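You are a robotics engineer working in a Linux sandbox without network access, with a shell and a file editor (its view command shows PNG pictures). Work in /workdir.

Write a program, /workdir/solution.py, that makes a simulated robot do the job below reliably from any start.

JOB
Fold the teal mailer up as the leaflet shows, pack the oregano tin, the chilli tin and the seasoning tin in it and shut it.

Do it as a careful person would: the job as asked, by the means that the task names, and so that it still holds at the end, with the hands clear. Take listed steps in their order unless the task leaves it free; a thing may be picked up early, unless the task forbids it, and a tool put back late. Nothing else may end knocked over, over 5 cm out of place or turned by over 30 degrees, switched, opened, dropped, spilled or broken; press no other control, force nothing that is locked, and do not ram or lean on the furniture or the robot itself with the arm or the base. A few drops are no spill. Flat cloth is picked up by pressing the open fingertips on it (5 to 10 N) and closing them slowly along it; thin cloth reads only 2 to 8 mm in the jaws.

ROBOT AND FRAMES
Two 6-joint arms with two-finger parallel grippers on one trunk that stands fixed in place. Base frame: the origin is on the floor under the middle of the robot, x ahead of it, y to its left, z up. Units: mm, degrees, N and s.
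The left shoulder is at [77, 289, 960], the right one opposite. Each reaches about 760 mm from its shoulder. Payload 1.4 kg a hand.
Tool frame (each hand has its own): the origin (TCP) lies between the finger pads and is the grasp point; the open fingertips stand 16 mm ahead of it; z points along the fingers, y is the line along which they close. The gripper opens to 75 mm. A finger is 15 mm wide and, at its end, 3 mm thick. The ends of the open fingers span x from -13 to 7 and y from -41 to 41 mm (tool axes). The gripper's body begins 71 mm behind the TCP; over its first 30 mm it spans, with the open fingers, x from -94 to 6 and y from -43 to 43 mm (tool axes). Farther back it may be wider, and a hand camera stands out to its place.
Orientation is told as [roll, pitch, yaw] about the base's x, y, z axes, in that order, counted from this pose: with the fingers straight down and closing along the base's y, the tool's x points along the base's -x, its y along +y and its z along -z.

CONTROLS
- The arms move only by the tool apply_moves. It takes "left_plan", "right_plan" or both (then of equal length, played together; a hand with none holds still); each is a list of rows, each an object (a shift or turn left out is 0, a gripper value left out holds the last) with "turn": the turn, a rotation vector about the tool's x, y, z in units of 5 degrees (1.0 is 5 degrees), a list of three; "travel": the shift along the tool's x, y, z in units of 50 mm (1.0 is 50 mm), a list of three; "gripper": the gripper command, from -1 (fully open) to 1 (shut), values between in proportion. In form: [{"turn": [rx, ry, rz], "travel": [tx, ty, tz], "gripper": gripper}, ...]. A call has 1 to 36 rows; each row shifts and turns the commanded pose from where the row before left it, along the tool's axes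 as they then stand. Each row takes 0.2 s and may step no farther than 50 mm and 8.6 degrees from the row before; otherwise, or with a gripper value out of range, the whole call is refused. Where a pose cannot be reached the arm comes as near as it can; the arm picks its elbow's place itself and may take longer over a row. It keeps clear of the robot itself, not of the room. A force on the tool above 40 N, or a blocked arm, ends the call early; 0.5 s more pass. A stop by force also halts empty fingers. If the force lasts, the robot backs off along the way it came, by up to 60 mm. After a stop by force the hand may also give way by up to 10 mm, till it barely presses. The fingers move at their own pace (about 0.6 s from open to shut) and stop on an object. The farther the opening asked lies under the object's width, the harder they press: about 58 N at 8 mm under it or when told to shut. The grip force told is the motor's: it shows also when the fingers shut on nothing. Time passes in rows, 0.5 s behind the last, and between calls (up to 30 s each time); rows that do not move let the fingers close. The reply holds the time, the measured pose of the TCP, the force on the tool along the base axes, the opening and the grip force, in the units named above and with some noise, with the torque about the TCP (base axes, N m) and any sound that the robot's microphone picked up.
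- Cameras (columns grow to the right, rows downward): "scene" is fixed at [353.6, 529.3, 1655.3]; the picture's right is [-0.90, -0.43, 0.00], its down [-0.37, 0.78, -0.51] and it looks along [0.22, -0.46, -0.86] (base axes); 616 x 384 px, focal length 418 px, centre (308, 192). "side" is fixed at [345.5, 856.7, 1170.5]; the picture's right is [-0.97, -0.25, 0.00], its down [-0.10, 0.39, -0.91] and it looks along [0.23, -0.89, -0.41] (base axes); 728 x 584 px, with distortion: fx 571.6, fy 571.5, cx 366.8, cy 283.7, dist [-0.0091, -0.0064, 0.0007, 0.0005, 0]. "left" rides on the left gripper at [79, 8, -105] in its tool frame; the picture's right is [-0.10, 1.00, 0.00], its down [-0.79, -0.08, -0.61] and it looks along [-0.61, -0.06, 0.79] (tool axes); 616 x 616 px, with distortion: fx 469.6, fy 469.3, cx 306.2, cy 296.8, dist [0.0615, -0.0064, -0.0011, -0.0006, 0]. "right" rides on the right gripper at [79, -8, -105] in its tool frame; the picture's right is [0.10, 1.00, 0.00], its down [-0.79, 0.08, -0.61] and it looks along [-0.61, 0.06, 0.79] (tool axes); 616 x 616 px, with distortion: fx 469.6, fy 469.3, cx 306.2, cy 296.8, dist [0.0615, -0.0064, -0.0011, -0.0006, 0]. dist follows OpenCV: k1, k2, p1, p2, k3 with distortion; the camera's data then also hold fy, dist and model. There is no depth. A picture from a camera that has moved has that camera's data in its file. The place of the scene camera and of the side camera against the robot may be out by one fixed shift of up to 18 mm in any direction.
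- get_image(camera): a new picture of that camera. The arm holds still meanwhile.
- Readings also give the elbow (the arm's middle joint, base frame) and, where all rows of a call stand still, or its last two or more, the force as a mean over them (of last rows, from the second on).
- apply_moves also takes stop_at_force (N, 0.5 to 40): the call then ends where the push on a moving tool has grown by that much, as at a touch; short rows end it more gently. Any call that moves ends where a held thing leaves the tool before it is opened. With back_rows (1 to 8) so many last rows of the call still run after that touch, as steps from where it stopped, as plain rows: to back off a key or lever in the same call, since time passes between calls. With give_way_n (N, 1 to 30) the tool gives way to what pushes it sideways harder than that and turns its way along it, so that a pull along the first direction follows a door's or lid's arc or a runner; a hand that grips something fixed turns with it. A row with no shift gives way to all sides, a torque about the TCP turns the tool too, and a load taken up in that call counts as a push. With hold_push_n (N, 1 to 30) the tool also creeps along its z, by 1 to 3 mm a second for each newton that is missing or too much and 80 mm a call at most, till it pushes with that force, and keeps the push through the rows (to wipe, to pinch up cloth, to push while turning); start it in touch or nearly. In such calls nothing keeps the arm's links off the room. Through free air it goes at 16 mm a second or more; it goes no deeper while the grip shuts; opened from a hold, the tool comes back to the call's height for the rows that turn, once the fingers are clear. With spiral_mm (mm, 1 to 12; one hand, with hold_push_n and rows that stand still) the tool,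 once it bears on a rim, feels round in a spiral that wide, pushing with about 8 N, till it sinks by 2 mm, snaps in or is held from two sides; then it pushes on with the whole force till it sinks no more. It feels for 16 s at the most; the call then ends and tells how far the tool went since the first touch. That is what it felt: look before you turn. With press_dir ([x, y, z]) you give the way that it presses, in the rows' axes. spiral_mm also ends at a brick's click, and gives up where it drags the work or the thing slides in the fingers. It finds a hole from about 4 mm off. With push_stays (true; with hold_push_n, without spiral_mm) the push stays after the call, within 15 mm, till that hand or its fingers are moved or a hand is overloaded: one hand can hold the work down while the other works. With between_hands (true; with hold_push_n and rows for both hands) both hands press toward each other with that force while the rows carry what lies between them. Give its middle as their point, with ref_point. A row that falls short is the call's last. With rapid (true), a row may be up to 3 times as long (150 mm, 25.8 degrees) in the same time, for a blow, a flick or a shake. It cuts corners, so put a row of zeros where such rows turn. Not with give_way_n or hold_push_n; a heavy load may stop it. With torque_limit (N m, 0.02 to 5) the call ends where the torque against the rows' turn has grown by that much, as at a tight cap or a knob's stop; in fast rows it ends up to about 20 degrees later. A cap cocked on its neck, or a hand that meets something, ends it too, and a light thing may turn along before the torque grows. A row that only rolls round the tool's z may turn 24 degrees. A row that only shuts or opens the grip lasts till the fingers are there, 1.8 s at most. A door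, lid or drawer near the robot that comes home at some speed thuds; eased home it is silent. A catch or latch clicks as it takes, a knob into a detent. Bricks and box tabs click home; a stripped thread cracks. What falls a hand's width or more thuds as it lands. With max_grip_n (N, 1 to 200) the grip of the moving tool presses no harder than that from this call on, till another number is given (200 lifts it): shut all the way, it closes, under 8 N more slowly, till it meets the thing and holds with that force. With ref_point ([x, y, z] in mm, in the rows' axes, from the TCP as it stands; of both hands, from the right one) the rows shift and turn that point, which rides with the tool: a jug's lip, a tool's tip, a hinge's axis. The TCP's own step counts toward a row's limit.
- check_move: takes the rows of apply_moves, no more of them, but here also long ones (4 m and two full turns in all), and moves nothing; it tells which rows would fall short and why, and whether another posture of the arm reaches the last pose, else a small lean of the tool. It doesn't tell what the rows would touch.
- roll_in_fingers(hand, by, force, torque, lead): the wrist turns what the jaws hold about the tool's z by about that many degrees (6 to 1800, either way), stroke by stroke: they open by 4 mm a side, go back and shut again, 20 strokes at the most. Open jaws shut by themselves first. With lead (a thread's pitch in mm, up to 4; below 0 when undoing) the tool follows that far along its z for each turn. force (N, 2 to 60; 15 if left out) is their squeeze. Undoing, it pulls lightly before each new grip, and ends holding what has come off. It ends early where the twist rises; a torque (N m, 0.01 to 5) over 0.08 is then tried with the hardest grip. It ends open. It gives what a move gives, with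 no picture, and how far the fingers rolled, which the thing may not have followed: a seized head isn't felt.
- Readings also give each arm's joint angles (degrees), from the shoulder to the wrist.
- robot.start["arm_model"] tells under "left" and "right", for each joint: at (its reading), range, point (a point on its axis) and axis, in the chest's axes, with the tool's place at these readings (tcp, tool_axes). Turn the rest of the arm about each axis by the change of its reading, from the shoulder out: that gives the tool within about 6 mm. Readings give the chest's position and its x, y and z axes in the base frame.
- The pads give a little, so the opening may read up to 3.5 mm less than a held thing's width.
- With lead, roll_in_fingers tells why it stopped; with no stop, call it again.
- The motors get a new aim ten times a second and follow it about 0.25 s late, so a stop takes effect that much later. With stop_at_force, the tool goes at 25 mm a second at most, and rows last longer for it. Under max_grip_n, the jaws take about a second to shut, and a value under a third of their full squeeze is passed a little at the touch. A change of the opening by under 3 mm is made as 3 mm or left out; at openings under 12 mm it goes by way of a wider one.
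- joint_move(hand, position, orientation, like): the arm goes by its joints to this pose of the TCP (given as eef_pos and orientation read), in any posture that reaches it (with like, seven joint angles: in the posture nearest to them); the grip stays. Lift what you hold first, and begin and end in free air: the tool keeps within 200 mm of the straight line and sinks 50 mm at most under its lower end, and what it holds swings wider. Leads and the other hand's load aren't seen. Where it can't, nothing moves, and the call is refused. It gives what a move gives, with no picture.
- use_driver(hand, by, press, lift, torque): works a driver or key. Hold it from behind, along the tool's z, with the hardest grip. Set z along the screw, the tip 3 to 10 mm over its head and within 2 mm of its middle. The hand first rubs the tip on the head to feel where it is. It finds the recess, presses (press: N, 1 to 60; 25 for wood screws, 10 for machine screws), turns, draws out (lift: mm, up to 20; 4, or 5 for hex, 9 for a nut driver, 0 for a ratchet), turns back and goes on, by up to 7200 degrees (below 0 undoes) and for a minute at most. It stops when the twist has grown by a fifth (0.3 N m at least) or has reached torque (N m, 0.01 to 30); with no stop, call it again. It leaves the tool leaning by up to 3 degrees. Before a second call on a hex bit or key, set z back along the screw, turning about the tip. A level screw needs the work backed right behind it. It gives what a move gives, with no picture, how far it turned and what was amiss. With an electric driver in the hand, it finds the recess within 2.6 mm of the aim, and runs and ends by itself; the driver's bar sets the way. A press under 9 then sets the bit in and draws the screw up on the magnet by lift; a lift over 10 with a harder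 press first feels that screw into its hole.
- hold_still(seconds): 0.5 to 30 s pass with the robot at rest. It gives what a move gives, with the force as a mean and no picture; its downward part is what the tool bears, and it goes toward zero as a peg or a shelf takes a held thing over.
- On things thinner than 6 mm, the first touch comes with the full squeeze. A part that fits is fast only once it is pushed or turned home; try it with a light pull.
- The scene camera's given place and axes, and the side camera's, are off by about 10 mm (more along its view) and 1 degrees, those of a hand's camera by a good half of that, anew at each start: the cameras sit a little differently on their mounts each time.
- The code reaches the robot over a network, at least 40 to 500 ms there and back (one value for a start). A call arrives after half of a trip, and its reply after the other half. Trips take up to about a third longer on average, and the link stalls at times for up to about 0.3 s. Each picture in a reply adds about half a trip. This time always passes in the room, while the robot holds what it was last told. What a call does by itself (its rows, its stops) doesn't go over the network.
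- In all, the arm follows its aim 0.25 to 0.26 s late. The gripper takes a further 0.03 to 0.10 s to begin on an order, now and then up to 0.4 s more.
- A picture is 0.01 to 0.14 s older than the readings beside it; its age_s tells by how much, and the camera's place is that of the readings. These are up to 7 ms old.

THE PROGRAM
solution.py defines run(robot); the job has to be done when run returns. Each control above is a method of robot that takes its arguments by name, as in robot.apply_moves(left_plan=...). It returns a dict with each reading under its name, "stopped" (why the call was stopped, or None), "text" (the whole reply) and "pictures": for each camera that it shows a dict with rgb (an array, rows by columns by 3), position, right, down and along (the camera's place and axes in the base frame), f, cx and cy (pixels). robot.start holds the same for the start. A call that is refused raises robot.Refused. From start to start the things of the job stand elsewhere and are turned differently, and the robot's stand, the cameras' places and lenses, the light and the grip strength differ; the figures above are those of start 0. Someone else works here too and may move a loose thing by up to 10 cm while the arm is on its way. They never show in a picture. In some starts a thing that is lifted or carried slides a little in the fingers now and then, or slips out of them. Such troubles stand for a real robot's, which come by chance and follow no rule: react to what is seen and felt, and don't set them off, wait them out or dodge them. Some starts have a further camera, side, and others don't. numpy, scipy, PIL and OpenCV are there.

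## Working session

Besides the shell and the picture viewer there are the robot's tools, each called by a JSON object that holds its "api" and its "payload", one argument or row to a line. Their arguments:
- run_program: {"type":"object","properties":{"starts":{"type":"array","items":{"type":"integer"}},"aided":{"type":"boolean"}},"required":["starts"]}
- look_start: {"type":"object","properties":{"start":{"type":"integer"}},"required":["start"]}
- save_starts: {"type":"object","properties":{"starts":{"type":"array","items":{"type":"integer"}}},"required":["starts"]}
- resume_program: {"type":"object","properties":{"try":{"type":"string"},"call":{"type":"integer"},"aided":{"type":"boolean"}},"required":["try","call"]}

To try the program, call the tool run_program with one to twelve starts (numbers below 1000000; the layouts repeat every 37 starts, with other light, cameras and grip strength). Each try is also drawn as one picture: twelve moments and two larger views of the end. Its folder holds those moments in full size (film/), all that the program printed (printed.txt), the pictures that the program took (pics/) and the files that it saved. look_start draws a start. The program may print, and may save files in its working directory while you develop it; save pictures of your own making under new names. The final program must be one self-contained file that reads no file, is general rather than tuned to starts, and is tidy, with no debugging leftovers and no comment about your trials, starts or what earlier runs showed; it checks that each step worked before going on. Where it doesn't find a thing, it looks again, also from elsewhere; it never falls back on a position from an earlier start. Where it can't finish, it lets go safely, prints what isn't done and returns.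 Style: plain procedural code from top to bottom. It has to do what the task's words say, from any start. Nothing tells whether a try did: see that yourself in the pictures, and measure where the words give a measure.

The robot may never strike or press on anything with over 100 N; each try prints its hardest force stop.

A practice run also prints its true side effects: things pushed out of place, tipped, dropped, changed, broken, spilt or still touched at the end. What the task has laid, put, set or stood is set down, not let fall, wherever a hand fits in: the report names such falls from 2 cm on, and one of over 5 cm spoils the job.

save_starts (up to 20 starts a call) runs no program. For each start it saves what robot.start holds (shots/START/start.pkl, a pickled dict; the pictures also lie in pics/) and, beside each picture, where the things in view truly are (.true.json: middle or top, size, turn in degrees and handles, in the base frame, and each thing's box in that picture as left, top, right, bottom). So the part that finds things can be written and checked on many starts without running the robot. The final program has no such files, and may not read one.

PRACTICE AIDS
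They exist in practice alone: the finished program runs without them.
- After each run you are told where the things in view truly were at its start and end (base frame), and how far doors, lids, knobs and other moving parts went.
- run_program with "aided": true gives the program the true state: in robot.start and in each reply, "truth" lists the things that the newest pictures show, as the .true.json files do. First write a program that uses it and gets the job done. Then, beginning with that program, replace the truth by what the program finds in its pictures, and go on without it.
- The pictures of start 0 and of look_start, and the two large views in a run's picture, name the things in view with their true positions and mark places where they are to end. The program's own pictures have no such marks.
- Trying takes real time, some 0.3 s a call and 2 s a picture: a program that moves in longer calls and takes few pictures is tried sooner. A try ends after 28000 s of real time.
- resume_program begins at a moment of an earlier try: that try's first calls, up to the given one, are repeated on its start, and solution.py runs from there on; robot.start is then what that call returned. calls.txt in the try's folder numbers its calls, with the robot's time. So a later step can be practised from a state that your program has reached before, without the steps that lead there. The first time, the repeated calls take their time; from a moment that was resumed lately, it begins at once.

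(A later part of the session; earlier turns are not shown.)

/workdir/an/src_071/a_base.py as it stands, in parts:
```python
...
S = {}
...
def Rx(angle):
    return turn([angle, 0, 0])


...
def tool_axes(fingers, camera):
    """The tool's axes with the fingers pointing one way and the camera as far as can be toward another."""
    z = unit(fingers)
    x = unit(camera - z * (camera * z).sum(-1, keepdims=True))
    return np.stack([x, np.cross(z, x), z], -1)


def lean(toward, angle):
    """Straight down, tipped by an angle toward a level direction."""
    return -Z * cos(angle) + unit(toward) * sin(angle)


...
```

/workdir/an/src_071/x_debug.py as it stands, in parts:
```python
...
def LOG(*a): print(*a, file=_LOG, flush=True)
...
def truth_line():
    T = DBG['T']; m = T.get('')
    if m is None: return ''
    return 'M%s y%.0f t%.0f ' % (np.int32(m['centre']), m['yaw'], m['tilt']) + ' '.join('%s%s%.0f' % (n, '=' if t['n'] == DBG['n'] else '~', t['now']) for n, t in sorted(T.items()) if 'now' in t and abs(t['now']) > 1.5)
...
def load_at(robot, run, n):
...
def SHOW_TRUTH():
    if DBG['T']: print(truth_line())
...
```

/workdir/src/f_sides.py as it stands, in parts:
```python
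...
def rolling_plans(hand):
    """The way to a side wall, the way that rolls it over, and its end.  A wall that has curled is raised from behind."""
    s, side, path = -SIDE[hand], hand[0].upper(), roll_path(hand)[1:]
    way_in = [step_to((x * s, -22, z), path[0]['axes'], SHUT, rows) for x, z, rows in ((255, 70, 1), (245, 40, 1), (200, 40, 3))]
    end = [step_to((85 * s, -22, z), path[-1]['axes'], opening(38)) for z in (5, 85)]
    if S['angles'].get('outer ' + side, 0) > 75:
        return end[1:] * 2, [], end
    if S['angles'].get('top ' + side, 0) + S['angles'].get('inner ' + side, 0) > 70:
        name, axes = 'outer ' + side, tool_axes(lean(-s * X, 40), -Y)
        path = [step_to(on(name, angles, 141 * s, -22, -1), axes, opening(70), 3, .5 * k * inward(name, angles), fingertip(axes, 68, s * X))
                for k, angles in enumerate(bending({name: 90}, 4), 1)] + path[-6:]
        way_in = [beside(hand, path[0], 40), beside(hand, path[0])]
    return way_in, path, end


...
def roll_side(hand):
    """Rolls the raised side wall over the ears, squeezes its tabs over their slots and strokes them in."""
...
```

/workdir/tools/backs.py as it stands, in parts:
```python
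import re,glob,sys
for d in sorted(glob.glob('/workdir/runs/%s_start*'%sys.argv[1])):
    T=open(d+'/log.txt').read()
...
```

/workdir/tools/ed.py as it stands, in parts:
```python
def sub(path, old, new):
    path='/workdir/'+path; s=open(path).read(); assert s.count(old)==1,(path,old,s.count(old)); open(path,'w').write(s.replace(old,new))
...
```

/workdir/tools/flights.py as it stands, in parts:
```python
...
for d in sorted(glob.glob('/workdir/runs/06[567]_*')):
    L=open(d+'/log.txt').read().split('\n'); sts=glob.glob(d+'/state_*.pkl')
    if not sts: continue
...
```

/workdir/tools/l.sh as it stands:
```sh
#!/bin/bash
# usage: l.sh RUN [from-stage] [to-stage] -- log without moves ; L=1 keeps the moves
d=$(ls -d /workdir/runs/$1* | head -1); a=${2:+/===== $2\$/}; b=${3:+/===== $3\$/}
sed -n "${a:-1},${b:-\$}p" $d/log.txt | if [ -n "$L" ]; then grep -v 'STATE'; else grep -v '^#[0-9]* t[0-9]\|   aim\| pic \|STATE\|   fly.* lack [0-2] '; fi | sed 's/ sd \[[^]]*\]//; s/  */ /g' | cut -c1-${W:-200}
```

```bash
cd /workdir && cp -r src an/src_072 && W=260 tools/l.sh 072_start113 sideL | cut -c1-240 | head -90
```

```text
===== sideL
make_way right 0 [440. 135. -95.] 14.0 way 14.0 [0. 0.] grip_wall
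#294 look 175/213 m246 [-2.7 1.3 0.5] back=88(0.6) lid=-4(0.9) | 
make_way left 1 [437.9 136.6 -95.1] 14.0 way 14.0 [0. 0.] fold_ear
#317 look 247/273 m313 [ 4.5 1.5 -0.5] back=88(0.6) lid=-5(1.0) front ear L=100(1.1) back ear L=-9(1.2) | 
make_way left 0 [425. 135. -88.] 14.0 way 14.0 [0. 0.] fold_ear
#325 look 325/386 m361 [-4.5 -3.1 0.5] back=87(0.4) lid=-3(0.5) | 
#344 look 210/230 m215 [3.4 0.8 0.1] back=87(0.6) lid=-2(0.9) front ear L=100(1.0) back ear L=86(0.9) | 
make_way left 0 [425. 120. -81.] 14.0 way 14.0 [0. 0.] lift_side
#352 look 248/281 m276 [-3.7 -1.5 0.1] back=87(0.5) lid=-2(0.8) | 
#366 look 265/296 m302 [ 1.8 1. -0.4] back=87(0.5) lid=-2(0.8) outer L=30(0.7) top L=3(4.0) inner L=3(4.1) front ear L=101(0.9) | 
make_way left 0 [422.5 125.2 -80.9] 14.0 way 14.0 [0. 0.] roll_side
#389 look 134/242 m289 [ 4.2 4.3 -2.9] front=94(1.0) back=87(1.4) lid=-0(2.2) tuck=1(3.0) front ear R=90(3.0) back ear R=90(3.0) outer R=85(2.0) top R=80(3.0) inner R=100(3.0) wing R=0(2.8) front ear L=101(3.0) back ear L=86(3.0) outer L=57
make_way left 0 [426.4 122.8 -83.7] 14.0 way 14.0 [0. 0.] roll_side
#425 look 95/273 m507 [ 3.2 6. -0.4] front=95(0.8) back=88(1.9) lid=1(3.0) tuck=-1(3.0) front ear R=90(2.4) back ear R=90(3.0) outer R=83(1.5) top R=80(3.0) inner R=100(3.0) wing R=0(3.0) front ear L=101(3.0) back ear L=86(3.0) outer L=68(0
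#427 look 101/284 m462 [ 2.3 6.1 -0.5] front=95(1.2) back=88(1.2) lid=2(1.9) tuck=-1(2.7) front ear R=90(3.0) back ear R=90(3.0) outer R=83(1.7) top R=80(3.0) inner R=100(3.0) wing R=0(3.0) front ear L=101(3.0) back ear L=86(3.0) outer L=69
#429 look 99/258 m501 [ 0.7 5.2 -0.5] front=94(1.4) back=86(1.6) lid=3(2.0) tuck=-2(2.7) front ear R=90(3.0) back ear R=90(3.0) outer R=82(1.9) top R=80(3.0) inner R=100(3.0) wing R=-2(2.2) front ear L=101(3.0) back ear L=86(3.0) outer L=70
#431 look 53/194 m454 [ 1.3 3.3 -0.7] front=96(1.5) back=92(1.9) lid=-1(2.8) tuck=1(2.8) front ear R=90(3.0) back ear R=90(3.0) outer R=85(3.0) top R=80(3.0) inner R=100(3.0) wing R=0(3.0) front ear L=101(3.0) back ear L=86(3.0) outer L=68(
FAILED sideL GiveUp('the mailer does not look as it should') | 
===== sideL
#440 look 281/423 m303 [-4. -4.8 2.6] front=93(1.1) back=86(0.9) lid=-3(1.2) tuck=0(0.9) front ear R=90(6.0) back ear R=93(6.0) outer R=89(0.5) top R=80(6.0) inner R=100(6.0) wing R=1(0.8) front ear L=100(6.0) back ear L=86(6.0) outer L=61(
#443 look 32/44 m128 [ 4.8 -9.5 2.9] | 
#445 look 30/41 m168 [4.2 0.1 2.3] | 
make_way left 0 [421.1 119.2 -76.8] 14.0 way 14.0 [0. 0.] roll_side
#468 look 82/255 m372 [-1.1 -1.4 1. ] front=91(0.6) back=86(1.4) lid=-5(2.1) tuck=1(2.7) front ear R=90(3.0) back ear R=93(3.0) outer R=89(3.0) top R=80(3.0) inner R=100(3.0) wing R=1(2.4) front ear L=100(3.0) back ear L=86(3.0) outer L=47(
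#470 look 72/253 m406 [ 0.6 -0.7 1.3] front=90(0.9) back=85(1.5) lid=-5(2.2) tuck=0(2.9) front ear R=90(3.0) back ear R=93(3.0) outer R=89(3.0) top R=80(3.0) inner R=100(3.0) wing R=1(2.7) front ear L=100(3.0) back ear L=86(3.0) outer L=53(
#472 look 140/309 m380 [-5.7 2. -0.3] front=91(0.7) back=85(1.5) lid=-3(2.0) tuck=0(2.9) front ear R=90(3.0) back ear R=93(3.0) outer R=97(1.3) top R=80(3.0) inner R=100(3.0) wing R=1(2.1) front ear L=100(3.0) back ear L=86(3.0) outer L=48(
#474 look 110/298 m357 [-4.6 0.4 0.7] front=92(0.8) back=86(1.3) lid=-2(2.0) tuck=-1(2.4) front ear R=90(3.0) back ear R=93(3.0) outer R=95(1.2) top R=80(3.0) inner R=100(3.0) wing R=1(1.9) front ear L=100(3.0) back ear L=86(3.0) outer L=53
FAILED sideL GiveUp('the mailer does not look as it should') | 
===== sideL
#483 look 247/365 m199 [-1.8 3.1 0.2] front=92(1.8) back=87(0.9) lid=-5(1.1) tuck=0(0.8) front ear R=90(6.0) back ear R=93(6.0) outer R=90(0.5) top R=79(5.9) inner R=99(5.9) wing R=2(0.7) front ear L=100(6.0) back ear L=86(6.0) outer L=58(1
#486 look 29/41 m229 [ 4.5 -7.4 3. ] | 
#488 look 13/33 m254 [-1.3 3.1 -0.6] | 
make_way left 0 [404.5 123.6 -70.8] 14.0 way 14.0 [0. 0.] roll_side
#510 look 152/271 m343 [ 6. 6.2 -2.1] back=87(0.7) lid=-5(1.0) outer L=60(0.7) top L=45(4.5) inner L=50(4.8) | 
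make_way left 0 [404.9 122.7 -72.2] 14.0 way 14.0 [0. 0.] roll_side
#531 look 141/254 m369 [ 4.6 2.2 -1. ] front=91(0.4) back=87(0.8) lid=-5(1.3) tuck=0(2.5) front ear R=90(3.0) back ear R=93(3.0) outer R=90(1.2) top R=79(3.0) inner R=99(3.0) wing R=1(2.4) front ear L=100(3.0) back ear L=86(3.0) outer L=62(
make_way left 0 [409.1 117.8 -74.4] 14.0 way 14.0 [0. 0.] roll_side
#569 look 172/301 m512 [ 5.1 -2.2 0.4] front=92(0.5) back=87(1.0) lid=-6(1.6) tuck=0(2.1) front ear R=90(3.0) back ear R=93(3.0) outer R=90(1.2) top R=79(3.0) inner R=99(3.0) wing R=2(1.8) front ear L=101(1.2) back ear L=86(0.8) outer L=29(
make_way left 0 [411.9 108.1 -75.9] 14.0 way 14.0 [0. 0.] roll_side
#607 look 107/191 m790 [-2.3 2.8 -0.9] back=86(0.7) lid=-5(1.0) outer L=95(0.8) top L=80(6.0) inner L=100(6.0) | 
make_way left 0 [417.6 102.1 -79.4] 13.4 way 14.0 [0. 0.] roll_side
#623 look 21/251 m1837 [ 0. 0.6 -0.5] front=87(3.0) back=81(1.9) lid=-12(3.2) tuck=0(3.0) front ear R=90(3.0) back ear R=93(3.0) outer R=92(3.0) top R=79(3.0) inner R=99(3.0) wing R=2(3.0) front ear L=90(3.0) back ear L=90(3.0) outer L=43(3
#625 look 26/284 m1797 [-0.5 -0.3 -0.3] front=92(3.0) back=79(1.9) lid=-9(3.1) tuck=0(3.0) front ear R=90(3.0) back ear R=93(3.0) outer R=90(3.0) top R=79(3.0) inner R=99(3.0) wing R=2(3.0) front ear L=90(3.0) back ear L=90(3.0) outer L=46(
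#627 look 13/339 m2051 [-0.3 -1.3 0.3] front=92(3.0) back=87(2.1) lid=-4(3.0) tuck=0(3.0) front ear R=90(3.0) back ear R=93(3.0) outer R=90(3.0) top R=79(3.0) inner R=99(3.0) wing R=2(3.0) front ear L=90(3.0) back ear L=90(3.0) outer L=49(2
#629 look 28/236 m1648 [-0. 0.2 -0.6] front=88(2.0) back=87(2.0) lid=-3(2.9) tuck=2(2.7) front ear R=90(3.0) back ear R=93(3.0) outer R=90(3.0) top R=79(3.0) inner R=99(3.0) wing R=2(3.0) front ear L=90(3.0) back ear L=90(3.0) outer L=87(6.
FAILED sideL GiveUp('the mailer does not look as it should') | 
===== sideL
#638 look 209/275 m710 [-14.9 -9.2 3.5] front=91(0.8) back=87(1.0) lid=-12(1.3) tuck=-0(0.9) front ear R=90(6.0) back ear R=93(6.0) outer R=90(0.5) top R=79(6.0) inner R=99(6.0) wing R=2(0.8) front ear L=90(6.0) back ear L=85(1.1) outer L=9
#641 look 27/33 m111 [ 0. -0.6 0.1] front=89(1.4) back=87(1.7) lid=-11(2.5) tuck=-0(3.0) front ear R=90(3.0) back ear R=93(3.0) outer R=91(0.7) top R=79(3.0) inner R=99(3.0) wing R=2(2.7) front ear L=90(3.0) back ear L=85(3.0) outer L=94(3.
make_way left 0 [405.9 105.2 -78.2] 11.1 way 14.0 [0. 0.] roll_side
#652 look 129/222 m554 [ 4.9 -0.4 -0.9] front=92(0.6) back=85(1.3) lid=-9(1.8) tuck=-3(2.7) front ear R=90(3.0) back ear R=93(3.0) outer R=89(1.2) top R=79(3.0) inner R=99(3.0) wing R=1(2.6) front ear L=91(1.3) back ear L=86(1.0) outer L=38
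make_way left 0 [402.2 103.1 -79.2] 8.8 way 14.0 [0. 0.] roll_side
#690 look 124/230 m590 [ 1.2 0.7 -0.7] front=93(0.6) back=84(1.3) lid=-12(1.7) tuck=-4(2.7) front ear R=90(3.0) back ear R=93(3.0) outer R=90(1.1) top R=79(3.0) inner R=99(3.0) wing R=1(2.4) front ear L=90(1.2) back ear L=84(0.9) outer L=44
#692 look 101/250 m668 [-0.9 0.8 -0.2] front=93(0.8) back=85(1.6) lid=-11(2.3) tuck=-4(2.9) front ear R=90(3.0) back ear R=93(3.0) outer R=89(1.3) top R=79(3.0) inner R=99(3.0) wing R=0(2.1) front ear L=91(3.0) back ear L=86(3.0) outer L=42
#694 look 130/283 m804 [ 0.9 0. -0.9] front=93(0.8) back=84(1.1) lid=-11(1.7) tuck=-4(2.8) front ear R=90(3.0) back ear R=93(3.0) outer R=89(1.0) top R=79(3.0) inner R=99(3.0) wing R=1(1.8) front ear L=91(1.5) back ear L=86(3.0) outer L=28(
#696 look 167/313 m518 [ 1. 0.8 -0.9] front=93(0.5) back=84(0.9) lid=-9(1.5) tuck=-3(2.9) front ear R=90(3.0) back ear R=93(3.0) outer R=88(1.2) top R=79(3.0) inner R=100(3.0) wing R=0(2.0) front ear L=90(1.3) back ear L=85(1.4) outer L=38(
FAILED sideL GiveUp('the mailer does not look as it should') | 
```

View /workdir/runs/072_start113/film.png

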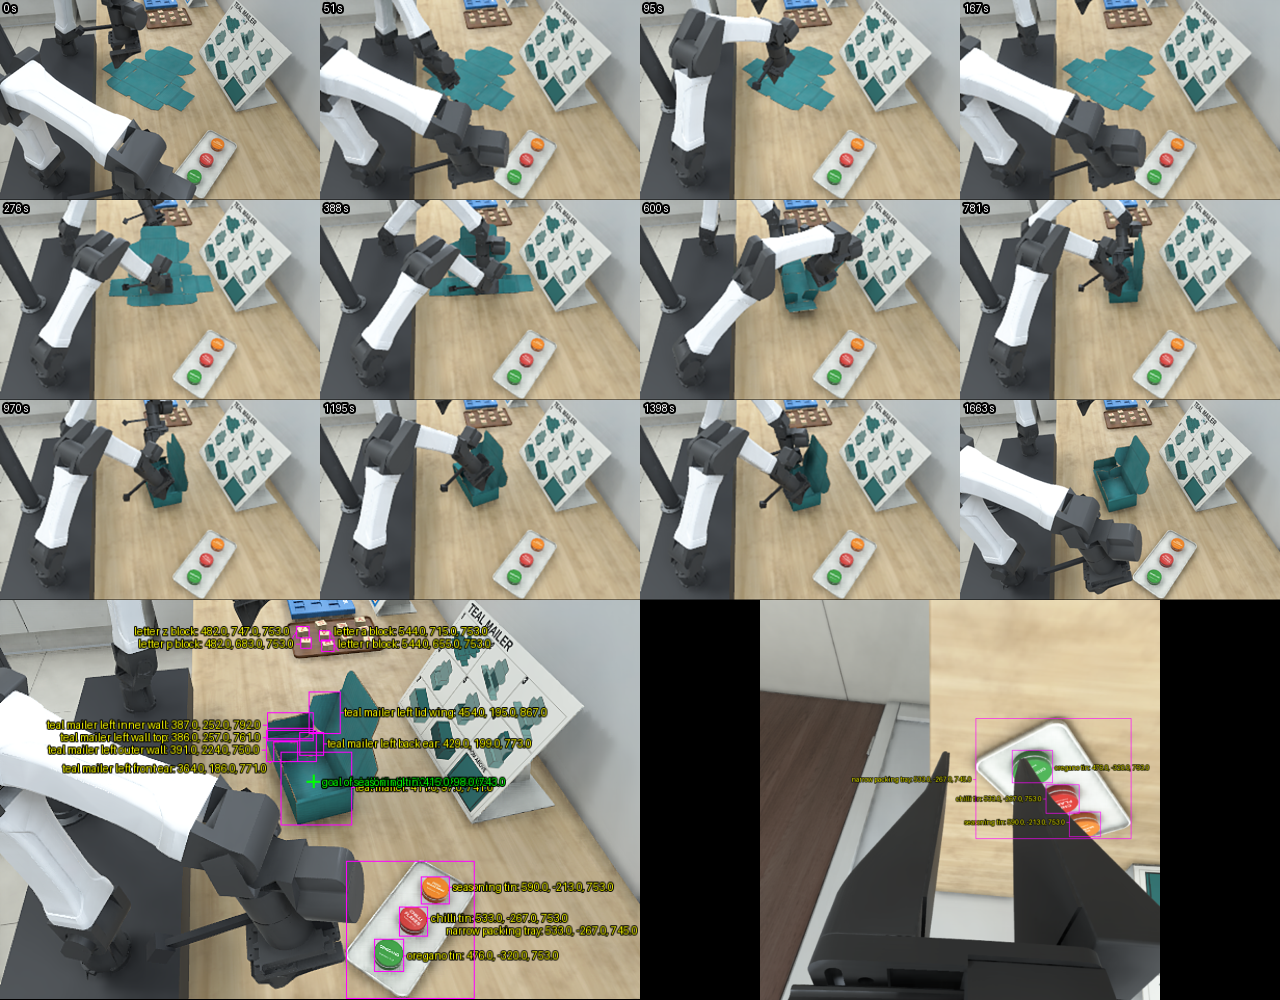

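```bash
cd /workdir && L=1 W=260 tools/l.sh 072_start113 sideL | sed -n '/^#299/,/^#314/p;/^#366/,/^#425/p' | cut -c1-150
```

```text
#299 t762 R[ 93.8 -22.9 37.8] F[ 1. 0. 15.] w8.7 g56 | 
#300 t767 L[-189.8 -90.1 95.5] F[-3. 3. -2.] w0.0 g38 | 
#301 t769 L[-124.5 -90. 22.5] F[-1. 2. -2.] w0.0 g38 R[ 96. -20.3 37.7] F[ 2. -0. 16.] w8.7 g56 | 
#302 t770 L[-135.3 -66.6 26.5] F[ 2. -4. 2.] w0.0 g38 R[ 95.5 -20.7 37.8] F[-0. 2. 15.] w8.7 g56 | 
 aim [-134.6 -66.2 24.2] f 0.9 lag -5.5 [ 1.8 -5.3 -2.4]
#303 t772 L[-133.3 -58.8 24.1] F[ 1. -4. 1.] w0.0 g38 R[ 95.7 -19.9 38.5] F[-4. 2. 14.] w8.7 g56 | 
 aim [-134.7 -53.8 24.6] f 0.1 lag 0.4 [-0. 0.4 1.2]
#304 t773 L[-127.8 -48.8 24.1] F[ 0. -4. 1.] w0.0 g38 R[ 96.1 -20.2 38.1] F[ 3. -3. 13.] w8.7 g56 | 
 aim [-130.9 -41.9 25.1] f 0.5 lag 1.2 [-1.4 2.2 0.9]
#305 t774 L[-124.7 -36.1 24.4] F[-1. -1. -2.] w0.0 g38 R[ 95.5 -19.8 38. ] F[ 1. -0. 13.] w8.7 g56 | 
 aim [-123.6 -31.7 25.4] f 1.1 lag 1.9 [0.4 2.4 0.4]
#306 t776 L[-115.6 -25.9 25.2] F[ 0. -3. -0.] w0.0 g38 R[ 95. -19.7 38.3] F[-1. 2. 14.] w8.7 g56 | 
 aim [-113.6 -24.3 25.7] f 1.7 lag 0.3 [-0.6 1.9 1.2]
#307 t777 L[-103.8 -19. 26.6] F[-3. 1. -2.] w0.0 g38 R[ 95.3 -19.8 38.5] F[-0. 1. 14.] w8.7 g56 | 
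 aim [-101.8 -20.3 25.8] f 2.1 lag -0.6 [-0.8 1.6 0.6]
#308 t778 L[-90.2 -17.7 27.9] F[ 2. -7. 0.] w0.0 g38 R[ 95.6 -19.4 38.6] F[-0. 2. 14.] w8.7 g56 | 
 aim [-89.3 -20.1 25.8] f 2.3 lag -2.0 [-1.4 2.9 -0.6]
#309 t779 L[-78.1 -20.6 27.9] F[ 2. -6. 2.] w0.0 g37 R[ 95.9 -19.1 38.6] F[-0. 0. 15.] w8.7 g56 | 
 aim [-77.4 -23.8 25.7] f 2.3 lag -1.9 [-0.8 2.5 -1.2]
#310 t780 L[-77. -26.7 23.9] F[-2. -6. 2.] w0.0 g38 R[ 97.1 -18. 38.5] F[-0. -1. 15.] w8.7 g56 | 
 aim [-67.2 -30.9 25.4] f 2.3 lag 4.4 [10.2 3.1 2.2]
#311 t782 L[-55.6 -42.9 25.1] F[-1. 1. 0.] w0.0 g38 R[ 98.3 -16.9 38.6] F[ 1. -1. 14.] w8.7 g56 | 
 aim [-59.7 -40.8 25.1] f 3.4 lag -11.7 [-2.2 11.8 0.1]
#313 t792 L[-190.5 -28.9 91. ] F[ 1. -2. -2.] w0.0 g37 R[ 96.3 -19.8 37.8] F[ 2. -1. 16.] w8.7 g56 | 
#314 t794 L[-136.5 -39.1 170. ] F[ 1. -1. -2.] w0.0 g38 | 
#366 look 265/296 m302 [ 1.8 1. -0.4] back=87(0.5) lid=-2(0.8) outer L=30(0.7) top L=3(4.0) inner L=3(4.1) front ear L=101(0.9) | 
make_way left 0 [422.5 125.2 -80.9] 14.0 way 14.0 [0. 0.] roll_side
#367 t924 R[ 93.6 -18.8 38.1] F[ 0. -1. 13.] w8.7 g56 | 
#368 t929 L[-257.7 -22.7 70. ] F[ 2. -3. 0.] w0.0 g38 | 
#369 t930 L[-204.3 -24.5 36.8] F[-1. 3. -2.] w0.0 g38 R[ 94.3 -18.5 38.1] F[ 1. -2. 14.] w8.7 g56 | 
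#370 t932 L[-196.9 -24. 55.2] F[-2. 2. -1.] w0.0 g38 R[ 94.7 -17.6 38.7] F[-3. 2. 12.] w8.7 g56 | 
 aim [-197. -22. 55.4] f 1.5 lag 0.3 [-0.5 3.3 0.7]
#371 t933 L[-175.8 -21.1 81.3] F[-3. 7. -4.] w0.0 g38 R[ 93.3 -18.7 38.5] F[ 1. -0. 10.] w8.7 g56 | 
 aim [-177.3 -22. 80.4] f 1.7 lag -4.0 [-3.9 -2.6 -1.3]
#372 t934 L[-164.9 -21.2 86. ] F[-4. 6. -4.] w30.0 g0 R[ 93.9 -18. 39. ] F[-3. 2. 11.] w8.7 g56 | 
 aim [-152.2 -22. 98. ] f 1.1 lag 1.1 [ 0.9 -1.3 0.9]
#373 t936 L[-147.3 -23.5 82.3] F[-2. 2. -2.] w59.8 g0 R[ 93.4 -18.4 38.8] F[ 1. -0. 13.] w8.7 g56 | 
 aim [-123.4 -22. 107.6] f 1.5 lag -0.2 [0.4 0.3 4.1]
#374 t937 L[-117.2 -24.7 86.3] F[-3. 6. -2.] w59.8 g0 R[ 93.4 -18.5 38.7] F[-1. -0. 11.] w8.7 g56 | 
 aim [-92.9 -22. 108.3] f 1.6 lag -0.7 [-0. 1.5 1.3]
#375 t938 L[-95.3 -25.2 82.7] F[-4. -2. 0.] w47.9 g0 R[ 93.9 -18.2 38.4] F[ 1. -3. 14.] w8.7 g56 | 
 aim [-66.5 -22. 100.1] f 1.7 lag 3.7 [8.1 2.2 2. ]
#376 t940 L[-85.1 -24.7 70.8] F[-2. 0. -2.] w56.7 g0 R[ 95. -17.7 38.4] F[ 2. -3. 14.] w8.7 g57 | 
 aim [-54.9 -22. 87. ] f 2.8 lag 0.7 [4.7 3.5 1. ]
#377 t941 L[-81.5 -24.3 62.2] F[-1. 1. 1.] w56.7 g0 R[ 93.5 -18.5 38.6] F[-0. -0. 12.] w8.7 g56 | 
 aim [-50.8 -22. 73.2] f 3.5 lag 0.1 [1.4 1.9 0.3]
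#378 t942 L[-79.2 -24.2 53.1] F[-3. -3. 2.] w53.7 g0 R[ 93.5 -18.5 38.5] F[-1. -1. 13.] w8.7 g56 | 
 aim [-50.9 -22. 59.8] f 3.7 lag -0.2 [-0.9 2. -0. ]
#379 t943 L[-79.4 -19.5 50.7] F[-4. 1. 3.] w48.8 g1 R[ 94.2 -18.2 38.3] F[ 1. -1. 15.] w8.7 g56 | 
 aim [-54.8 -22. 47. ] f 3.6 lag 7.7 [-1.6 -1.5 -8.4]
#380 t944 L[-79.1 -10.9 49.3] F[-2. 5. 5.] w41.9 g1 R[ 95.9 -17.9 38.1] F[ 4. -4. 14.] w8.7 g56 | 
 aim [-61.5 -22. 36.6] f 4.0 lag 14.0 [ -3.5 -5.4 -15.3]
#381 t946 L[-80.5 -5.1 48.1] F[-5. -1. 7.] w33.1 g1 R[ 96.5 -17.8 38.1] F[ 5. -5. 15.] w8.8 g56 | 
 aim [-70.2 -22. 28.9] f 4.1 lag 17.3 [ -6. -8.3 -19.5]
#382 t947 L[-82.6 -1.9 45.2] F[-3. 2. 7.] w23.4 g1 R[ 97. -16.9 38.5] F[ 1. -2. 14.] w8.8 g56 | 
 aim [-79.7 -22. 24. ] f 4.0 lag 15.8 [ -7.8 -8.4 -20.3]
#383 t949 L[-79. 13.6 37.1] F[-7. -4. 10.] w38.5 g2 R[101.6 -15.1 38.5] F[ 0. -1. 13.] w9.0 g56 | 
#384 t951 L[-82.1 2.9 44.3] F[ 2. 8. -1.] w33.8 g1 | 
#385 t952 L[-95.3 -24.7 82. ] F[ 2. 5. -2.] w33.6 g0 R[100.4 -15.6 38.3] F[-0. -0. 13.] w8.8 g56 | 
 fly left size 45 lack 0 ends [21.6 40.4] ['survey', 'inspect', 'look_side']
#386 t956 L[-127. -22.6 194.6] F[ 1. -7. -3.] w0.0 g43 | 
#388 t960 L[-111.1 3.9 202.6] F[ 0. 2. -2.] w0.0 g43 | 
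#389 look 134/242 m289 [ 4.2 4.3 -2.9] front=94(1.0) back=87(1.4) lid=-0(2.2) tuck=1(3.0) front ear R=90(3.0) back ear R=90(3.0) outer R=85(2.0) top R
make_way left 0 [426.4 122.8 -83.7] 14.0 way 14.0 [0. 0.] roll_side
#390 t965 R[ 96.9 -14.9 38.3] F[ 1. -0. 13.] w8.7 g56 | 
#391 t970 L[-163.4 -23.6 98.3] F[ 3. -8. 1.] w69.8 g0 | 
#392 t971 L[-165. -23.3 59.5] F[ 2. -2. 2.] w69.8 g0 R[ 92.5 -17.8 38. ] F[ 2. -3. 13.] w8.7 g56 | 
#393 t972 L[-119. -10.4 60.4] F[-10. -2. 1.] w69.3 g0 R[100.9 -13. 38.5] F[ 4. -2. 14.] w8.8 g56 | 
 aim [-123.6 -22. 36. ] f 0.5 lag 28.6 [33.9 14.6 0.1]
#394 t974 L[-111.6 -8.8 62.6] F[-11. 0. 1.] w69.1 g0 R[102.7 -12.2 38.7] F[ 6. -3. 14.] w9.0 g56 | 
 aim [-118.4 -22. 39.2] f 1.9 lag 32.6 [34.2 19.6 3.5]
#395 t975 L[-104.9 -4.5 64.6] F[-10. -7. 3.] w69.1 g0 R[104.2 -11.1 38.9] F[ 8. -3. 13.] w9.2 g56 | 
 aim [-112.7 -22. 41.7] f 3.3 lag 34.8 [35. 20.4 4.3]
#396 t977 L[-98.7 1.1 65.5] F[-13. -2. 3.] w69.1 g0 R[106.1 -10.3 39.3] F[ 9. -3. 13.] w9.3 g56 | 
 aim [-106.8 -22. 43.4] f 4.7 lag 37.7 [37.3 18.3 5.8]
#397 t978 L[-92.3 5.2 66.6] F[-16. -2. 5.] w68.8 g0 R[107.6 -9.6 39.4] F[ 9. -4. 13.] w9.4 g56 | 
 aim [-100.8 -22. 44.2] f 6.1 lag 38.8 [38.8 16.8 6. ]
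#398 t980 L[-69.5 -14.2 50.5] F[-0. 1. 4.] w57.1 g1 R[109. -8.3 38.8] F[ 5. -1. 14.] w9.0 g56 | 
 aim [-50.8 -22. 73.2] f 7.0 lag -3.3 [12.3 21.8 8. ]
#399 t981 L[-65.2 -14.9 50.7] F[-1. -1. 7.] w54.3 g1 R[109.1 -8.4 38.8] F[ 5. -0. 12.] w9.0 g56 | 
 aim [-50.9 -22. 59.8] f 6.6 lag 4.5 [ 8.3 22.8 -2.3]
#400 t983 L[-60.6 -12.5 51.6] F[-1. 1. -0.] w48.8 g7 R[114.7 -1.9 44. ] F[1. 1. 0.] w8.8 g56 | stopped in row 2 (left hand): the held thing left the t
 aim [-54.8 -22. 47. ] f 7.0 lag 10.0 [ 8.9 34.7 -8. ]
#401 t985 L[-59.7 -12.2 50.6] F[-1. -0. -0.] w40.6 g11 R[115.2 -0.8 43.8] F[0. 0. 0.] w8.7 g56 | stopped in row 3 (left hand): the held thing left the
 aim [-61.5 -22. 36.6] f 7.0 lag 15.8 [ 5.6 38.1 -14.9]
#402 t987 L[-73.4 -21.2 20.6] F[1. 2. 2.] w31.5 g0 R[111. 0.8 44.7] F[ 1. 0. -0.] w8.7 g56 | stopped in row 4 (left hand): the held thing left the too
 aim [-70.2 -22. 28.9] f 7.0 lag -8.3 [10.5 43.8 11.5]
#403 t988 L[-76.9 -24.7 18.1] F[1. 1. 1.] w23.6 g0 R[102. -5.3 38.3] F[ 5. 1. 14.] w8.7 g56 | 
 aim [-79.7 -22. 24. ] f 5.1 lag -4.6 [-1.8 32. 4.2]
#404 t991 L[-80.7 -22.8 9.9] F[0. 0. 2.] w38.5 g1 R[102.5 -5.7 37.7] F[ 5. 1. 12.] w8.7 g56 | 
#405 t992 L[-80.6 -23.6 9.2] F[2. 3. 1.] w21.8 g1 R[101.9 -6.2 37.8] F[ 5. 1. 14.] w8.7 g56 | 
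#406 t994 L[-85.2 -24. 9. ] F[ 3. 2. -2.] w11.8 g1 R[101.8 -6.2 37.8] F[ 4. -0. 13.] w8.7 g56 | 
#407 t996 L[-84.9 -24.3 8.9] F[4. 0. 0.] w8.5 g56 R[101. -6.3 37.8] F[ 3. 2. 12.] w8.7 g56 | 
#408 t998 L[-84.6 -29.2 22.5] F[ 0. -1. -3.] w16.6 g1 | 
#409 t1002 L[-83.7 -29.3 23.2] F[ 0. -1. -0.] w8.5 g29 R[100.7 -6.5 37.8] F[ 3. 1. 12.] w8.7 g56 | 
#410 t1005 L[-87.1 -33.9 16.9] F[-1. -3. 29.] w8.5 g29 R[100.6 -6.5 37.5] F[ 3. 3. 12.] w8.7 g56 | 
#411 t1007 L[-84.2 -28.8 22.8] F[-2. -5. 1.] w8.5 g29 R[100.6 -6.5 37.7] F[ 4. -1. 15.] w8.7 g56 | 
#412 t1010 L[-83.7 -29.1 25.5] F[-1. -1. -0.] w16.6 g0 | 
#413 t1014 L[-84.1 -29.1 25.5] F[ 0. -1. 1.] w8.5 g29 R[100.6 -6.6 37.7] F[ 3. 0. 12.] w8.7 g56 | 
#414 t1017 L[-87.3 -35.1 18.8] F[ 0. -5. 30.] w8.5 g28 R[100.5 -6.5 37.6] F[ 3. 3. 11.] w8.7 g56 | 
#415 t1019 L[-83.6 -29. 25.2] F[-2. -4. 0.] w8.5 g28 R[100.6 -6.6 37.7] F[ 4. 1. 15.] w8.7 g56 | 
#416 t1022 L[-83.3 -28.9 26.1] F[-1. -2. 1.] w16.6 g0 | 
#417 t1026 L[-84.3 -28.7 26.2] F[0. 1. 2.] w8.5 g28 R[100.5 -6.6 37.7] F[ 3. 1. 12.] w8.7 g56 | 
#418 t1029 L[-87.5 -34.5 19.7] F[-0. -2. 30.] w8.5 g29 R[100.5 -6.6 37.6] F[ 2. 2. 11.] w8.7 g56 | 
#419 t1031 L[-84.4 -28.7 25.9] F[-1. -7. 2.] w8.5 g29 R[100.5 -6.6 37.7] F[ 3. -0. 14.] w8.7 g56 | 
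#420 t1032 L[-89.9 -27.5 24.9] F[ 1. -2. -1.] w33.8 g0 | 
#421 t1034 L[-92.4 -26. 83.4] F[ 0. -1. -2.] w33.6 g0 R[99.8 -7.1 37.8] F[ 3. 1. 13.] w8.7 g57 | 
#422 t1037 L[-128.3 -23.5 195.1] F[ 1. -6. -1.] w0.0 g43 | 
#424 t1040 L[-109.5 0.7 203. ] F[ 0. -6. -2.] w0.0 g43 | 
#425 look 95/273 m507 [ 3.2 6. -0.4] front=95(0.8) back=88(1.9) lid=1(3.0) tuck=-1(3.0) front ear R=90(2.4) back ear R=90(3.0) outer R=83(1.5) top R=8
```

```bash
cd /workdir && cat > tools/ears.py <<'E'
"""usage: ears.py PATTERN -- seen ear angles after each fold"""
import re,glob,sys
for d in sorted(glob.glob('/workdir/runs/%s_start*'%sys.argv[1])):
    L=open(d+'/log.txt').read().split('\n'); out=[]
    for i,l in enumerate(L):
        if l.endswith('fold_ear'):
            k=next(j for j in range(i+1,len(L)) if L[j].startswith(('make_way','FAILED')) or j==len(L)-1)
            lk=[x for x in L[i:k] if ' look ' in x][-1]; s=l.split()[1][0].upper()
            g=lambda n:(re.search(r'%s ear %s=(-?\d+)'%(n,s),lk) or [0,'?'])[1]
            mx=lambda n:max([int(v) for x in L[i:k] for v in re.findall(r' %s%s=(-?\d+)'%(n,s),x)] or [0])
            out.append('%s%s %s/%s(%d/%d)'%(s,l.split()[2],g('front'),g('back'),mx('fe'),mx('be')))
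    print(d[14:],' | '.join(out).replace('(0/0)',''))
E
python3 tools/ears.py '07[12]';python3 tools/ears.py '06[67]'; sed -n '/^def swing/,/^def /p' src/e_fold.py
```

```text
071_start40 R1 92/-16(152/-11) | R1 92/87(92/146) | L0 91/-36(152/-10) | L0 91/93(92/156)
071_start42 R1 94/-35(156/-10) | R1 94/85(94/143) | L0 96/-35(160/-7) | L0 96/89(96/149)
071_start43 R1 94/-15(156/-10) | R1 94/84(94/142) | L0 98/-34(162/-8) | L0 98/86(98/144)
071_start45 R1 92/-13(153/-9) | R1 93/86(93/145) | L0 101/-35(168/-8) | L0 100/89(100/149)
071_start46 R1 93/-9(155/-10) | R1 94/84(93/141) | L0 94/-8(159/-8) | L0 94/92(95/156)
071_start48 R1 92/-7(153/-10) | R1 92/85(92/143) | L0 96/-8(162/-9) | L0 97/87(97/146)
071_start51 R1 98/-7(164/-8) | R1 98/85(98/144) | L0 96/-5(163/-7) | L0 97/90(97/151)
071_start53 R1 93/-14(155/-8) | R1 93/89(93/150) | L0 95/-35(158/-8) | L0 95/90(95/151)
071_start57 R1 93/-8(157/-10) | R1 94/85(94/143) | L0 96/-8(162/-9) | L0 97/87(97/146)
071_start86 R1 93/-8(156/-10) | R1 94/86(94/144) | L0 96/-6(158/-9) | L0 95/87(95/146)
072_start113 R1 100/-9 | R1 101/92 | L1 100/-9 | L0 100/86
072_start115 R1 90/-15 | R1 90/86 | L1 93/-38 | L0 93/89
072_start118 R1 91/-32 | R1 91/86 | L1 60/-16 | L1 101/-7 | L0 101/83
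072_start121 R1 94/-35 | R1 94/87 | L0 93/-35 | L0 93/89
072_start128 R0 96/0 | R1 96/86 | L0 97/-0 | L0 98/90
072_start129 R1 90/-35 | R1 91/87 | L0 96/-34 | L0 96/89
072_start130 R1 93/-15 | R1 93/88 | L1 98/-8 | L0 98/88
072_start132 R1 92/-12 | R1 92/86 | L0 94/-36 | L0 94/85
072_start133 R1 90/-32 | R1 90/86 | L1 98/-15 | L0 100/93
072_start135 R1 93/-12 | R1 93/86 | L0 100/-36 | L0 100/91
066_start1 
066_start10 R1 94/-35(157/-10) | R1 94/87(94/146) | L0 93/-36(155/-9) | L0 93/90(93/149)
066_start23 
066_start31 R1 97/-6(164/-7) | R1 97/86(98/146) | L0 99/-5(168/-7) | L0 99/86(100/146)
066_start32 R1 94/-32(155/-7) | R1 93/86(94/146) | L0 94/-36(158/-7) | L0 94/90(94/152)
066_start33 R1 82/-32(138/-10) | R1 85/-32(146/-10) | R1 85/85(86/144)
066_start34 
066_start35 R1 92/-9(154/-10) | R1 93/85(93/143) | L0 96/-9(160/-9) | L0 96/89(96/148)
066_start36 R0 95/-8(160/-10) | R1 96/85(95/144) | L0 97/-6(162/-8) | L0 97/88(97/150)
066_start7 R1 93/-10(155/-11) | R1 93/86(93/145) | L0 95/-8(160/-9) | L0 95/91(95/154)
067_start1 R1 90/-20(150/-10) | R1 91/87(91/148) | L0 88/-35(147/-8) | L0 88/94(89/158)
067_start23 R1 83/-8(141/-11) | R1 93/-7(157/-11) | R1 95/85(95/144) | L1 91/-7(155/-10) | L0 91/94(93/160)
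067_start33 R1 88/-35(147/-9) | R1 89/86(89/146) | L0 96/-36(159/-8) | L0 95/89(95/149)
067_start34 R0 94/-27(159/-10) | R1 94/84(95/143) | L1 94/-37(160/-8) | L0 95/87(96/145)
067_start37 R1 94/-35(156/-11) | R1 94/85(94/144) | L0 95/-37(158/-10) | L0 95/88(95/147)
067_start39 R1 101/-19(170/-11) | R1 101/89(101/151) | L1 92/-36(153/-10) | L0 91/86(92/142)
067_start50 R1 91/-12(153/-10) | R1 92/86(92/145) | L1 94/-32(156/-9) | L0 93/90(94/152)
067_start52 R0 94/-19(155/-10) | R1 94/87(93/146) | L0 93/-32(158/-9) | L0 93/89(93/150)
067_start57 R1 92/-7(155/-9) | R1 92/86(93/146)
067_start63 R1 94/-7(159/-9) | R1 95/87(95/147) | L0 94/-9(159/-9) | L0 95/87(96/145)
def swing(hand, path, most, shift=0 * Z):
    """Pushes a flap through waypoints, correcting force and aim by how the fingertip keeps up; gives the aim's last shift."""
    extra = 0.
    for w in path:
        expected, normal = np.linalg.norm(w['force']), unit(w['force'])
        force = np.clip(expected + extra, 0, most)
        braced(hand, [{**w, 'point': w['point'] + shift, 'force': force * normal}])
        miss = w['point'] + given(w['point']) - tip_now(hand, w['at'], force * normal)[0]
        extra = force - expected + np.clip(.18 * miss @ normal, -.9, .9)
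        shift = np.clip(shift + np.clip(.5 * (miss - miss @ normal * normal), -2.5, 2.5), -9, 9)
        LOG('   aim', w['point'], 'f %.1f lag %.1f' % (force, miss @ normal), miss)
    return shift


def wall_path(name, x, angles, load=1.):
```

```bash
cd /workdir && cat tools/fits.py | head -30; ls runs/072_start113/ | grep fit_ | tr '\n' ' '; python3 tools/fits.py 072_start113 366 389 425
```

```text
import sys,glob,cv2,numpy as np
d=glob.glob('/workdir/runs/%s*'%sys.argv[1])[0]; fs=[f for n in sys.argv[2:] for f in sorted(glob.glob('%s/fit_%03d_*.jpg'%(d,int(n))))]
ims=[cv2.resize(cv2.imread(f)[:500],(440,357),interpolation=cv2.INTER_AREA) for f in fs]
while len(ims)>3 and len(ims)%(2 if len(ims)==4 else 3): ims.append(0*ims[0])
k=2 if len(ims)==4 else 3
cv2.imwrite('/workdir/view/a.png',np.vstack([np.hstack(ims[i:i+k]) for i in range(0,len(ims),k)]))
fit_058_0.jpg fit_074_0.jpg fit_080_0.jpg fit_084_0.jpg fit_088_0.jpg fit_093_0.jpg fit_097_0.jpg fit_101_0.jpg fit_108_0.jpg fit_108_1.jpg fit_131_0.jpg fit_131_1.jpg fit_137_0.jpg fit_165_0.jpg fit_165_1.jpg fit_167_0.jpg fit_176_0.jpg fit_176_1.jpg fit_195_0.jpg fit_195_1.jpg fit_203_0.jpg fit_203_1.jpg fit_222_0.jpg fit_222_1.jpg fit_236_0.jpg fit_236_1.jpg fit_244_0.jpg fit_244_1.jpg fit_251_0.jpg fit_251_1.jpg fit_258_0.jpg fit_258_1.jpg fit_294_0.jpg fit_294_1.jpg fit_317_0.jpg fit_317_1.jpg fit_325_0.jpg fit_325_1.jpg fit_344_0.jpg fit_344_1.jpg fit_352_0.jpg fit_352_1.jpg fit_366_0.jpg fit_366_1.jpg fit_389_0.jpg fit_389_1.jpg fit_425_0.jpg fit_425_1.jpg fit_427_0.jpg fit_427_1.jpg fit_429_0.jpg fit_429_1.jpg fit_431_0.jpg fit_431_1.jpg fit_440_0.jpg fit_440_1.jpg fit_443_0.jpg fit_445_0.jpg fit_468_0.jpg fit_468_1.jpg fit_470_0.jpg fit_470_1.jpg fit_472_0.jpg fit_472_1.jpg fit_474_0.jpg fit_474_1.jpg fit_483_0.jpg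 fit_483_1.jpg fit_486_0.jpg fit_488_0.jpg fit_510_0.jpg fit_510_1.jpg fit_531_0.jpg fit_531_1.jpg fit_569_0.jpg fit_569_1.jpg fit_607_0.jpg fit_607_1.jpg fit_623_0.jpg fit_623_1.jpg fit_625_0.jpg fit_625_1.jpg fit_627_0.jpg fit_627_1.jpg fit_629_0.jpg fit_629_1.jpg fit_638_0.jpg fit_638_1.jpg fit_641_0.jpg fit_652_0.jpg fit_652_1.jpg fit_690_0.jpg fit_690_1.jpg fit_692_0.jpg fit_692_1.jpg fit_694_0.jpg fit_694_1.jpg fit_696_0.jpg fit_696_1.jpg 
```

View /workdir/view/a.png

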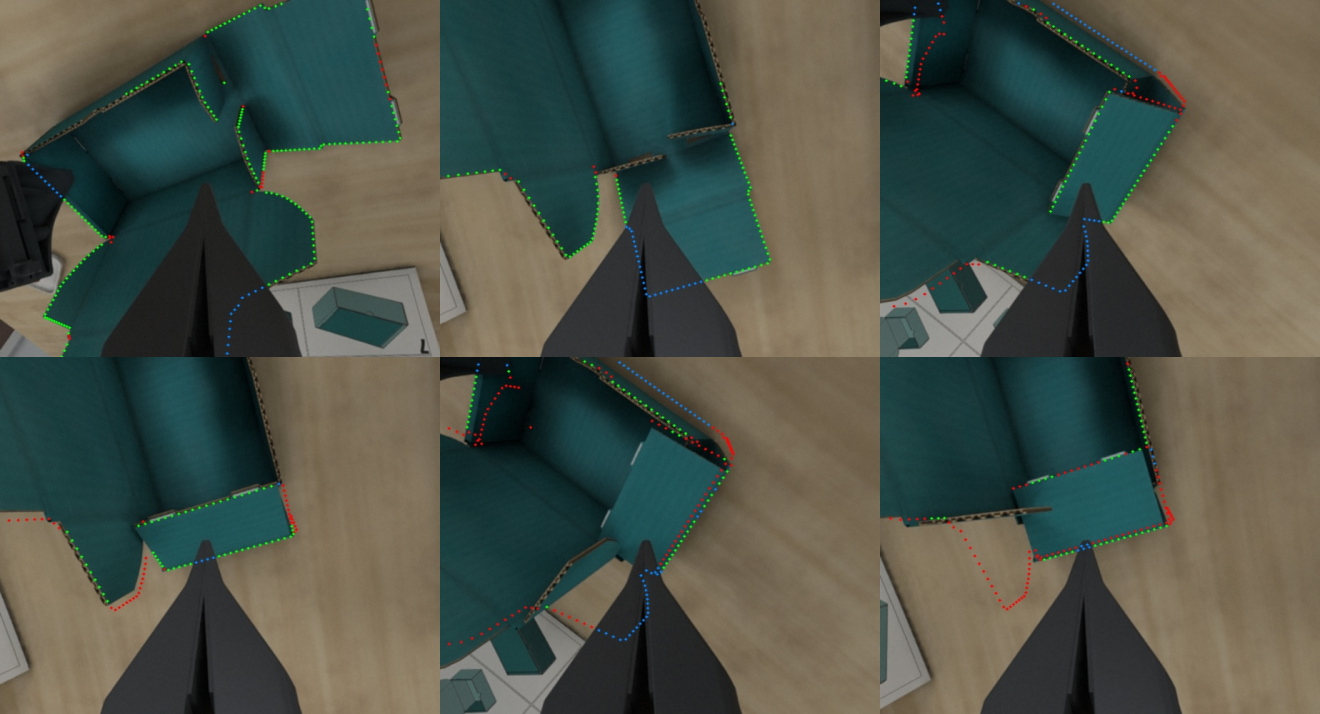

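```bash
cd /workdir && cat > /tmp/e.py <<'E'
exec(open('/workdir/tools/ed.py').read())
sub('src/f_sides.py',"name, axes = 'outer ' + side, tool_axes(lean(-s * X, 40), -Y)","name, axes = 'outer ' + side, Rx(14) @ tool_axes(lean(-s * X, 40), -Y)")
E
python3 /tmp/e.py; cat > exp/t1.py <<'E'
def run(robot):
    load_at(robot, '072_start113', 389)
    hand = 'left'; S['heard'] = ''
    LOG(S['place'], S['angles'], truth_line())
    roll_side(hand)
    SHOW_TRUTH()
E
tools/mk.sh exp/t1.py; cat src/a_base.py | sed -n '/^def outline\|^PANELS\|^# ---.*mailer/,$p' | head -90
```

```text
(no output)
```

{"api": "resume_program", "payload": {
  "try": "072_start113",
  "call": 389,
  "aided": true
}}

```text
start 113: the program ran to its end; ended at 1007 s after 24 calls; force stops 0; side effects: gift right side is still touched; gift right inner is still touched; picture: runs/073_start113/film.png
truly, at the start (base frame, mm): teal mailer middle [377.0, 174.0, 741.0], turned -46.0 degrees; oregano tin middle [476.0, -320.0, 753.0], turned -40.0 degrees; teal mailer inside top [380.0, 177.0, 743.0], turned -46.0 degrees; chilli tin middle [533.0, -267.0, 753.0], turned -57.0 degrees; seasoning tin middle [590.0, -213.0, 753.0], turned -43.0 degrees; teal mailer front wall middle [313.0, 111.0, 741.0], turned to 0.0 degrees (shut 90.0, open 0.0); teal mailer right front ear middle [398.0, 25.0, 741.0], turned to -0.0 degrees (shut 90.0, open 0.0); teal mailer left front ear middle [229.0, 199.0, 741.0], turned to -0.0 degrees (shut 90.0, open 0.0); teal mailer right outer wall middle [468.0, 81.0, 741.0], turned to -0.0 degrees (shut 90.0, open 0.0); teal mailer left outer wall middle [286.0, 267.0, 741.0], turned to -0.0 degrees (shut 90.0, open 0.0); teal mailer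 right wall top middle [492.0, 56.0, 741.0], turned to 0.0 degrees (shut 90.0, open 0.0); teal mailer left wall top middle [262.0, 292.0, 741.0], turned to 0.0 degrees (shut 90.0, open 0.0); teal mailer right inner wall middle [516.0, 32.0, 741.0], turned to 0.0 degrees (shut 90.0, open 0.0); teal mailer back wall middle [442.0, 238.0, 741.0], turned to -0.0 degrees (shut 90.0, open 0.0); teal mailer left inner wall middle [238.0, 317.0, 741.0], turned to 0.0 degrees (shut 90.0, open 0.0); teal mailer right back ear middle [526.0, 150.0, 741.0], turned to 0.0 degrees (shut 90.0, open 0.0)
truly, at the end (base frame, mm): teal mailer middle [445.0, 110.0, 741.0], turned -86.0 degrees; oregano tin middle [476.0, -320.0, 753.0], turned -40.0 degrees; teal mailer inside top [449.0, 111.0, 743.0], turned -86.0 degrees; chilli tin middle [533.0, -267.0, 753.0], turned -57.0 degrees; seasoning tin middle [590.0, -213.0, 753.0], turned -43.0 degrees; teal mailer right front ear middle [420.0, 13.0, 772.0], turned to 89.7 degrees (shut 90.0, open 0.0); teal mailer right wall top middle [453.0, 16.0, 805.0], turned to 83.6 degrees (shut 90.0, open 0.0); teal mailer right inner wall middle [452.0, 19.0, 774.0], turned to 96.8 degrees (shut 90.0, open 0.0); teal mailer right outer wall middle [453.0, 12.0, 773.0], turned to 90.2 degrees (shut 90.0, open 0.0); teal mailer left wall top middle [438.0, 205.0, 805.0], turned to 80.5 degrees (shut 90.0, open 0.0); teal mailer right back ear middle [486.0, 18.0, 772.0], turned to 89.7 degrees (shut 90.0, open 0.0); teal mailer left front ear middle [405.0, 203.0, 772.0], turned to 89.5 degrees (shut 90.0, open 0.0); teal mailer left inner wall middle [438.0, 201.0, 775.0], turned to 98.7 degrees (shut 90.0, open 0.0); teal mailer left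 outer wall middle [438.0, 209.0, 773.0], turned to 89.6 degrees (shut 90.0, open 0.0); teal mailer left back ear middle [471.0, 208.0, 772.0], turned to 89.5 degrees (shut 90.0, open 0.0); teal mailer left lid wing middle [501.0, 225.0, 863.0], turned to 8.2 degrees (shut 90.0, open 0.0)
truly, parts that move: teal mailer front wall turns from 90 (shut) to 0 (open) degrees: 0 at the start, -0.1 to 144.4 on the way, 90.1 at the end; teal mailer right front ear turns from 90 (shut) to 0 (open) degrees: -0 at the start, -22.3 to 169.6 on the way, 89.7 at the end; teal mailer left front ear turns from 90 (shut) to 0 (open) degrees: -0 at the start, -22.3 to 170.3 on the way, 89.5 at the end; teal mailer right outer wall turns from 90 (shut) to 0 (open) degrees: -0 at the start, -0 to 90.7 on the way, 90.2 at the end; teal mailer left outer wall turns from 90 (shut) to 0 (open) degrees: -0 at the start, -0 to 90.4 on the way, 89.6 at the end; teal mailer right wall top turns from 90 (shut) to 0 (open) degrees: 0 at the start, 0 to 98.6 on the way, 83.6 at the end; teal mailer left wall top turns from 90 (shut) to 0 (open) degrees: 0 at the start, 0 to 98.3 on the way, 80.5 at the end; teal mailer right inner wall turns from 90 (shut) to 0 (open) degrees: 0 at the start, 0 to 110.6 on the way, 96.8 at the end
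M[445 110 741] y-86 t0 back~89 beL=90 beR=90 feL=90 feR=90 front~90 inL=99 inR=97 lid~-2 outL=90 outR=90 topL=80 topR=84 wL=8
```

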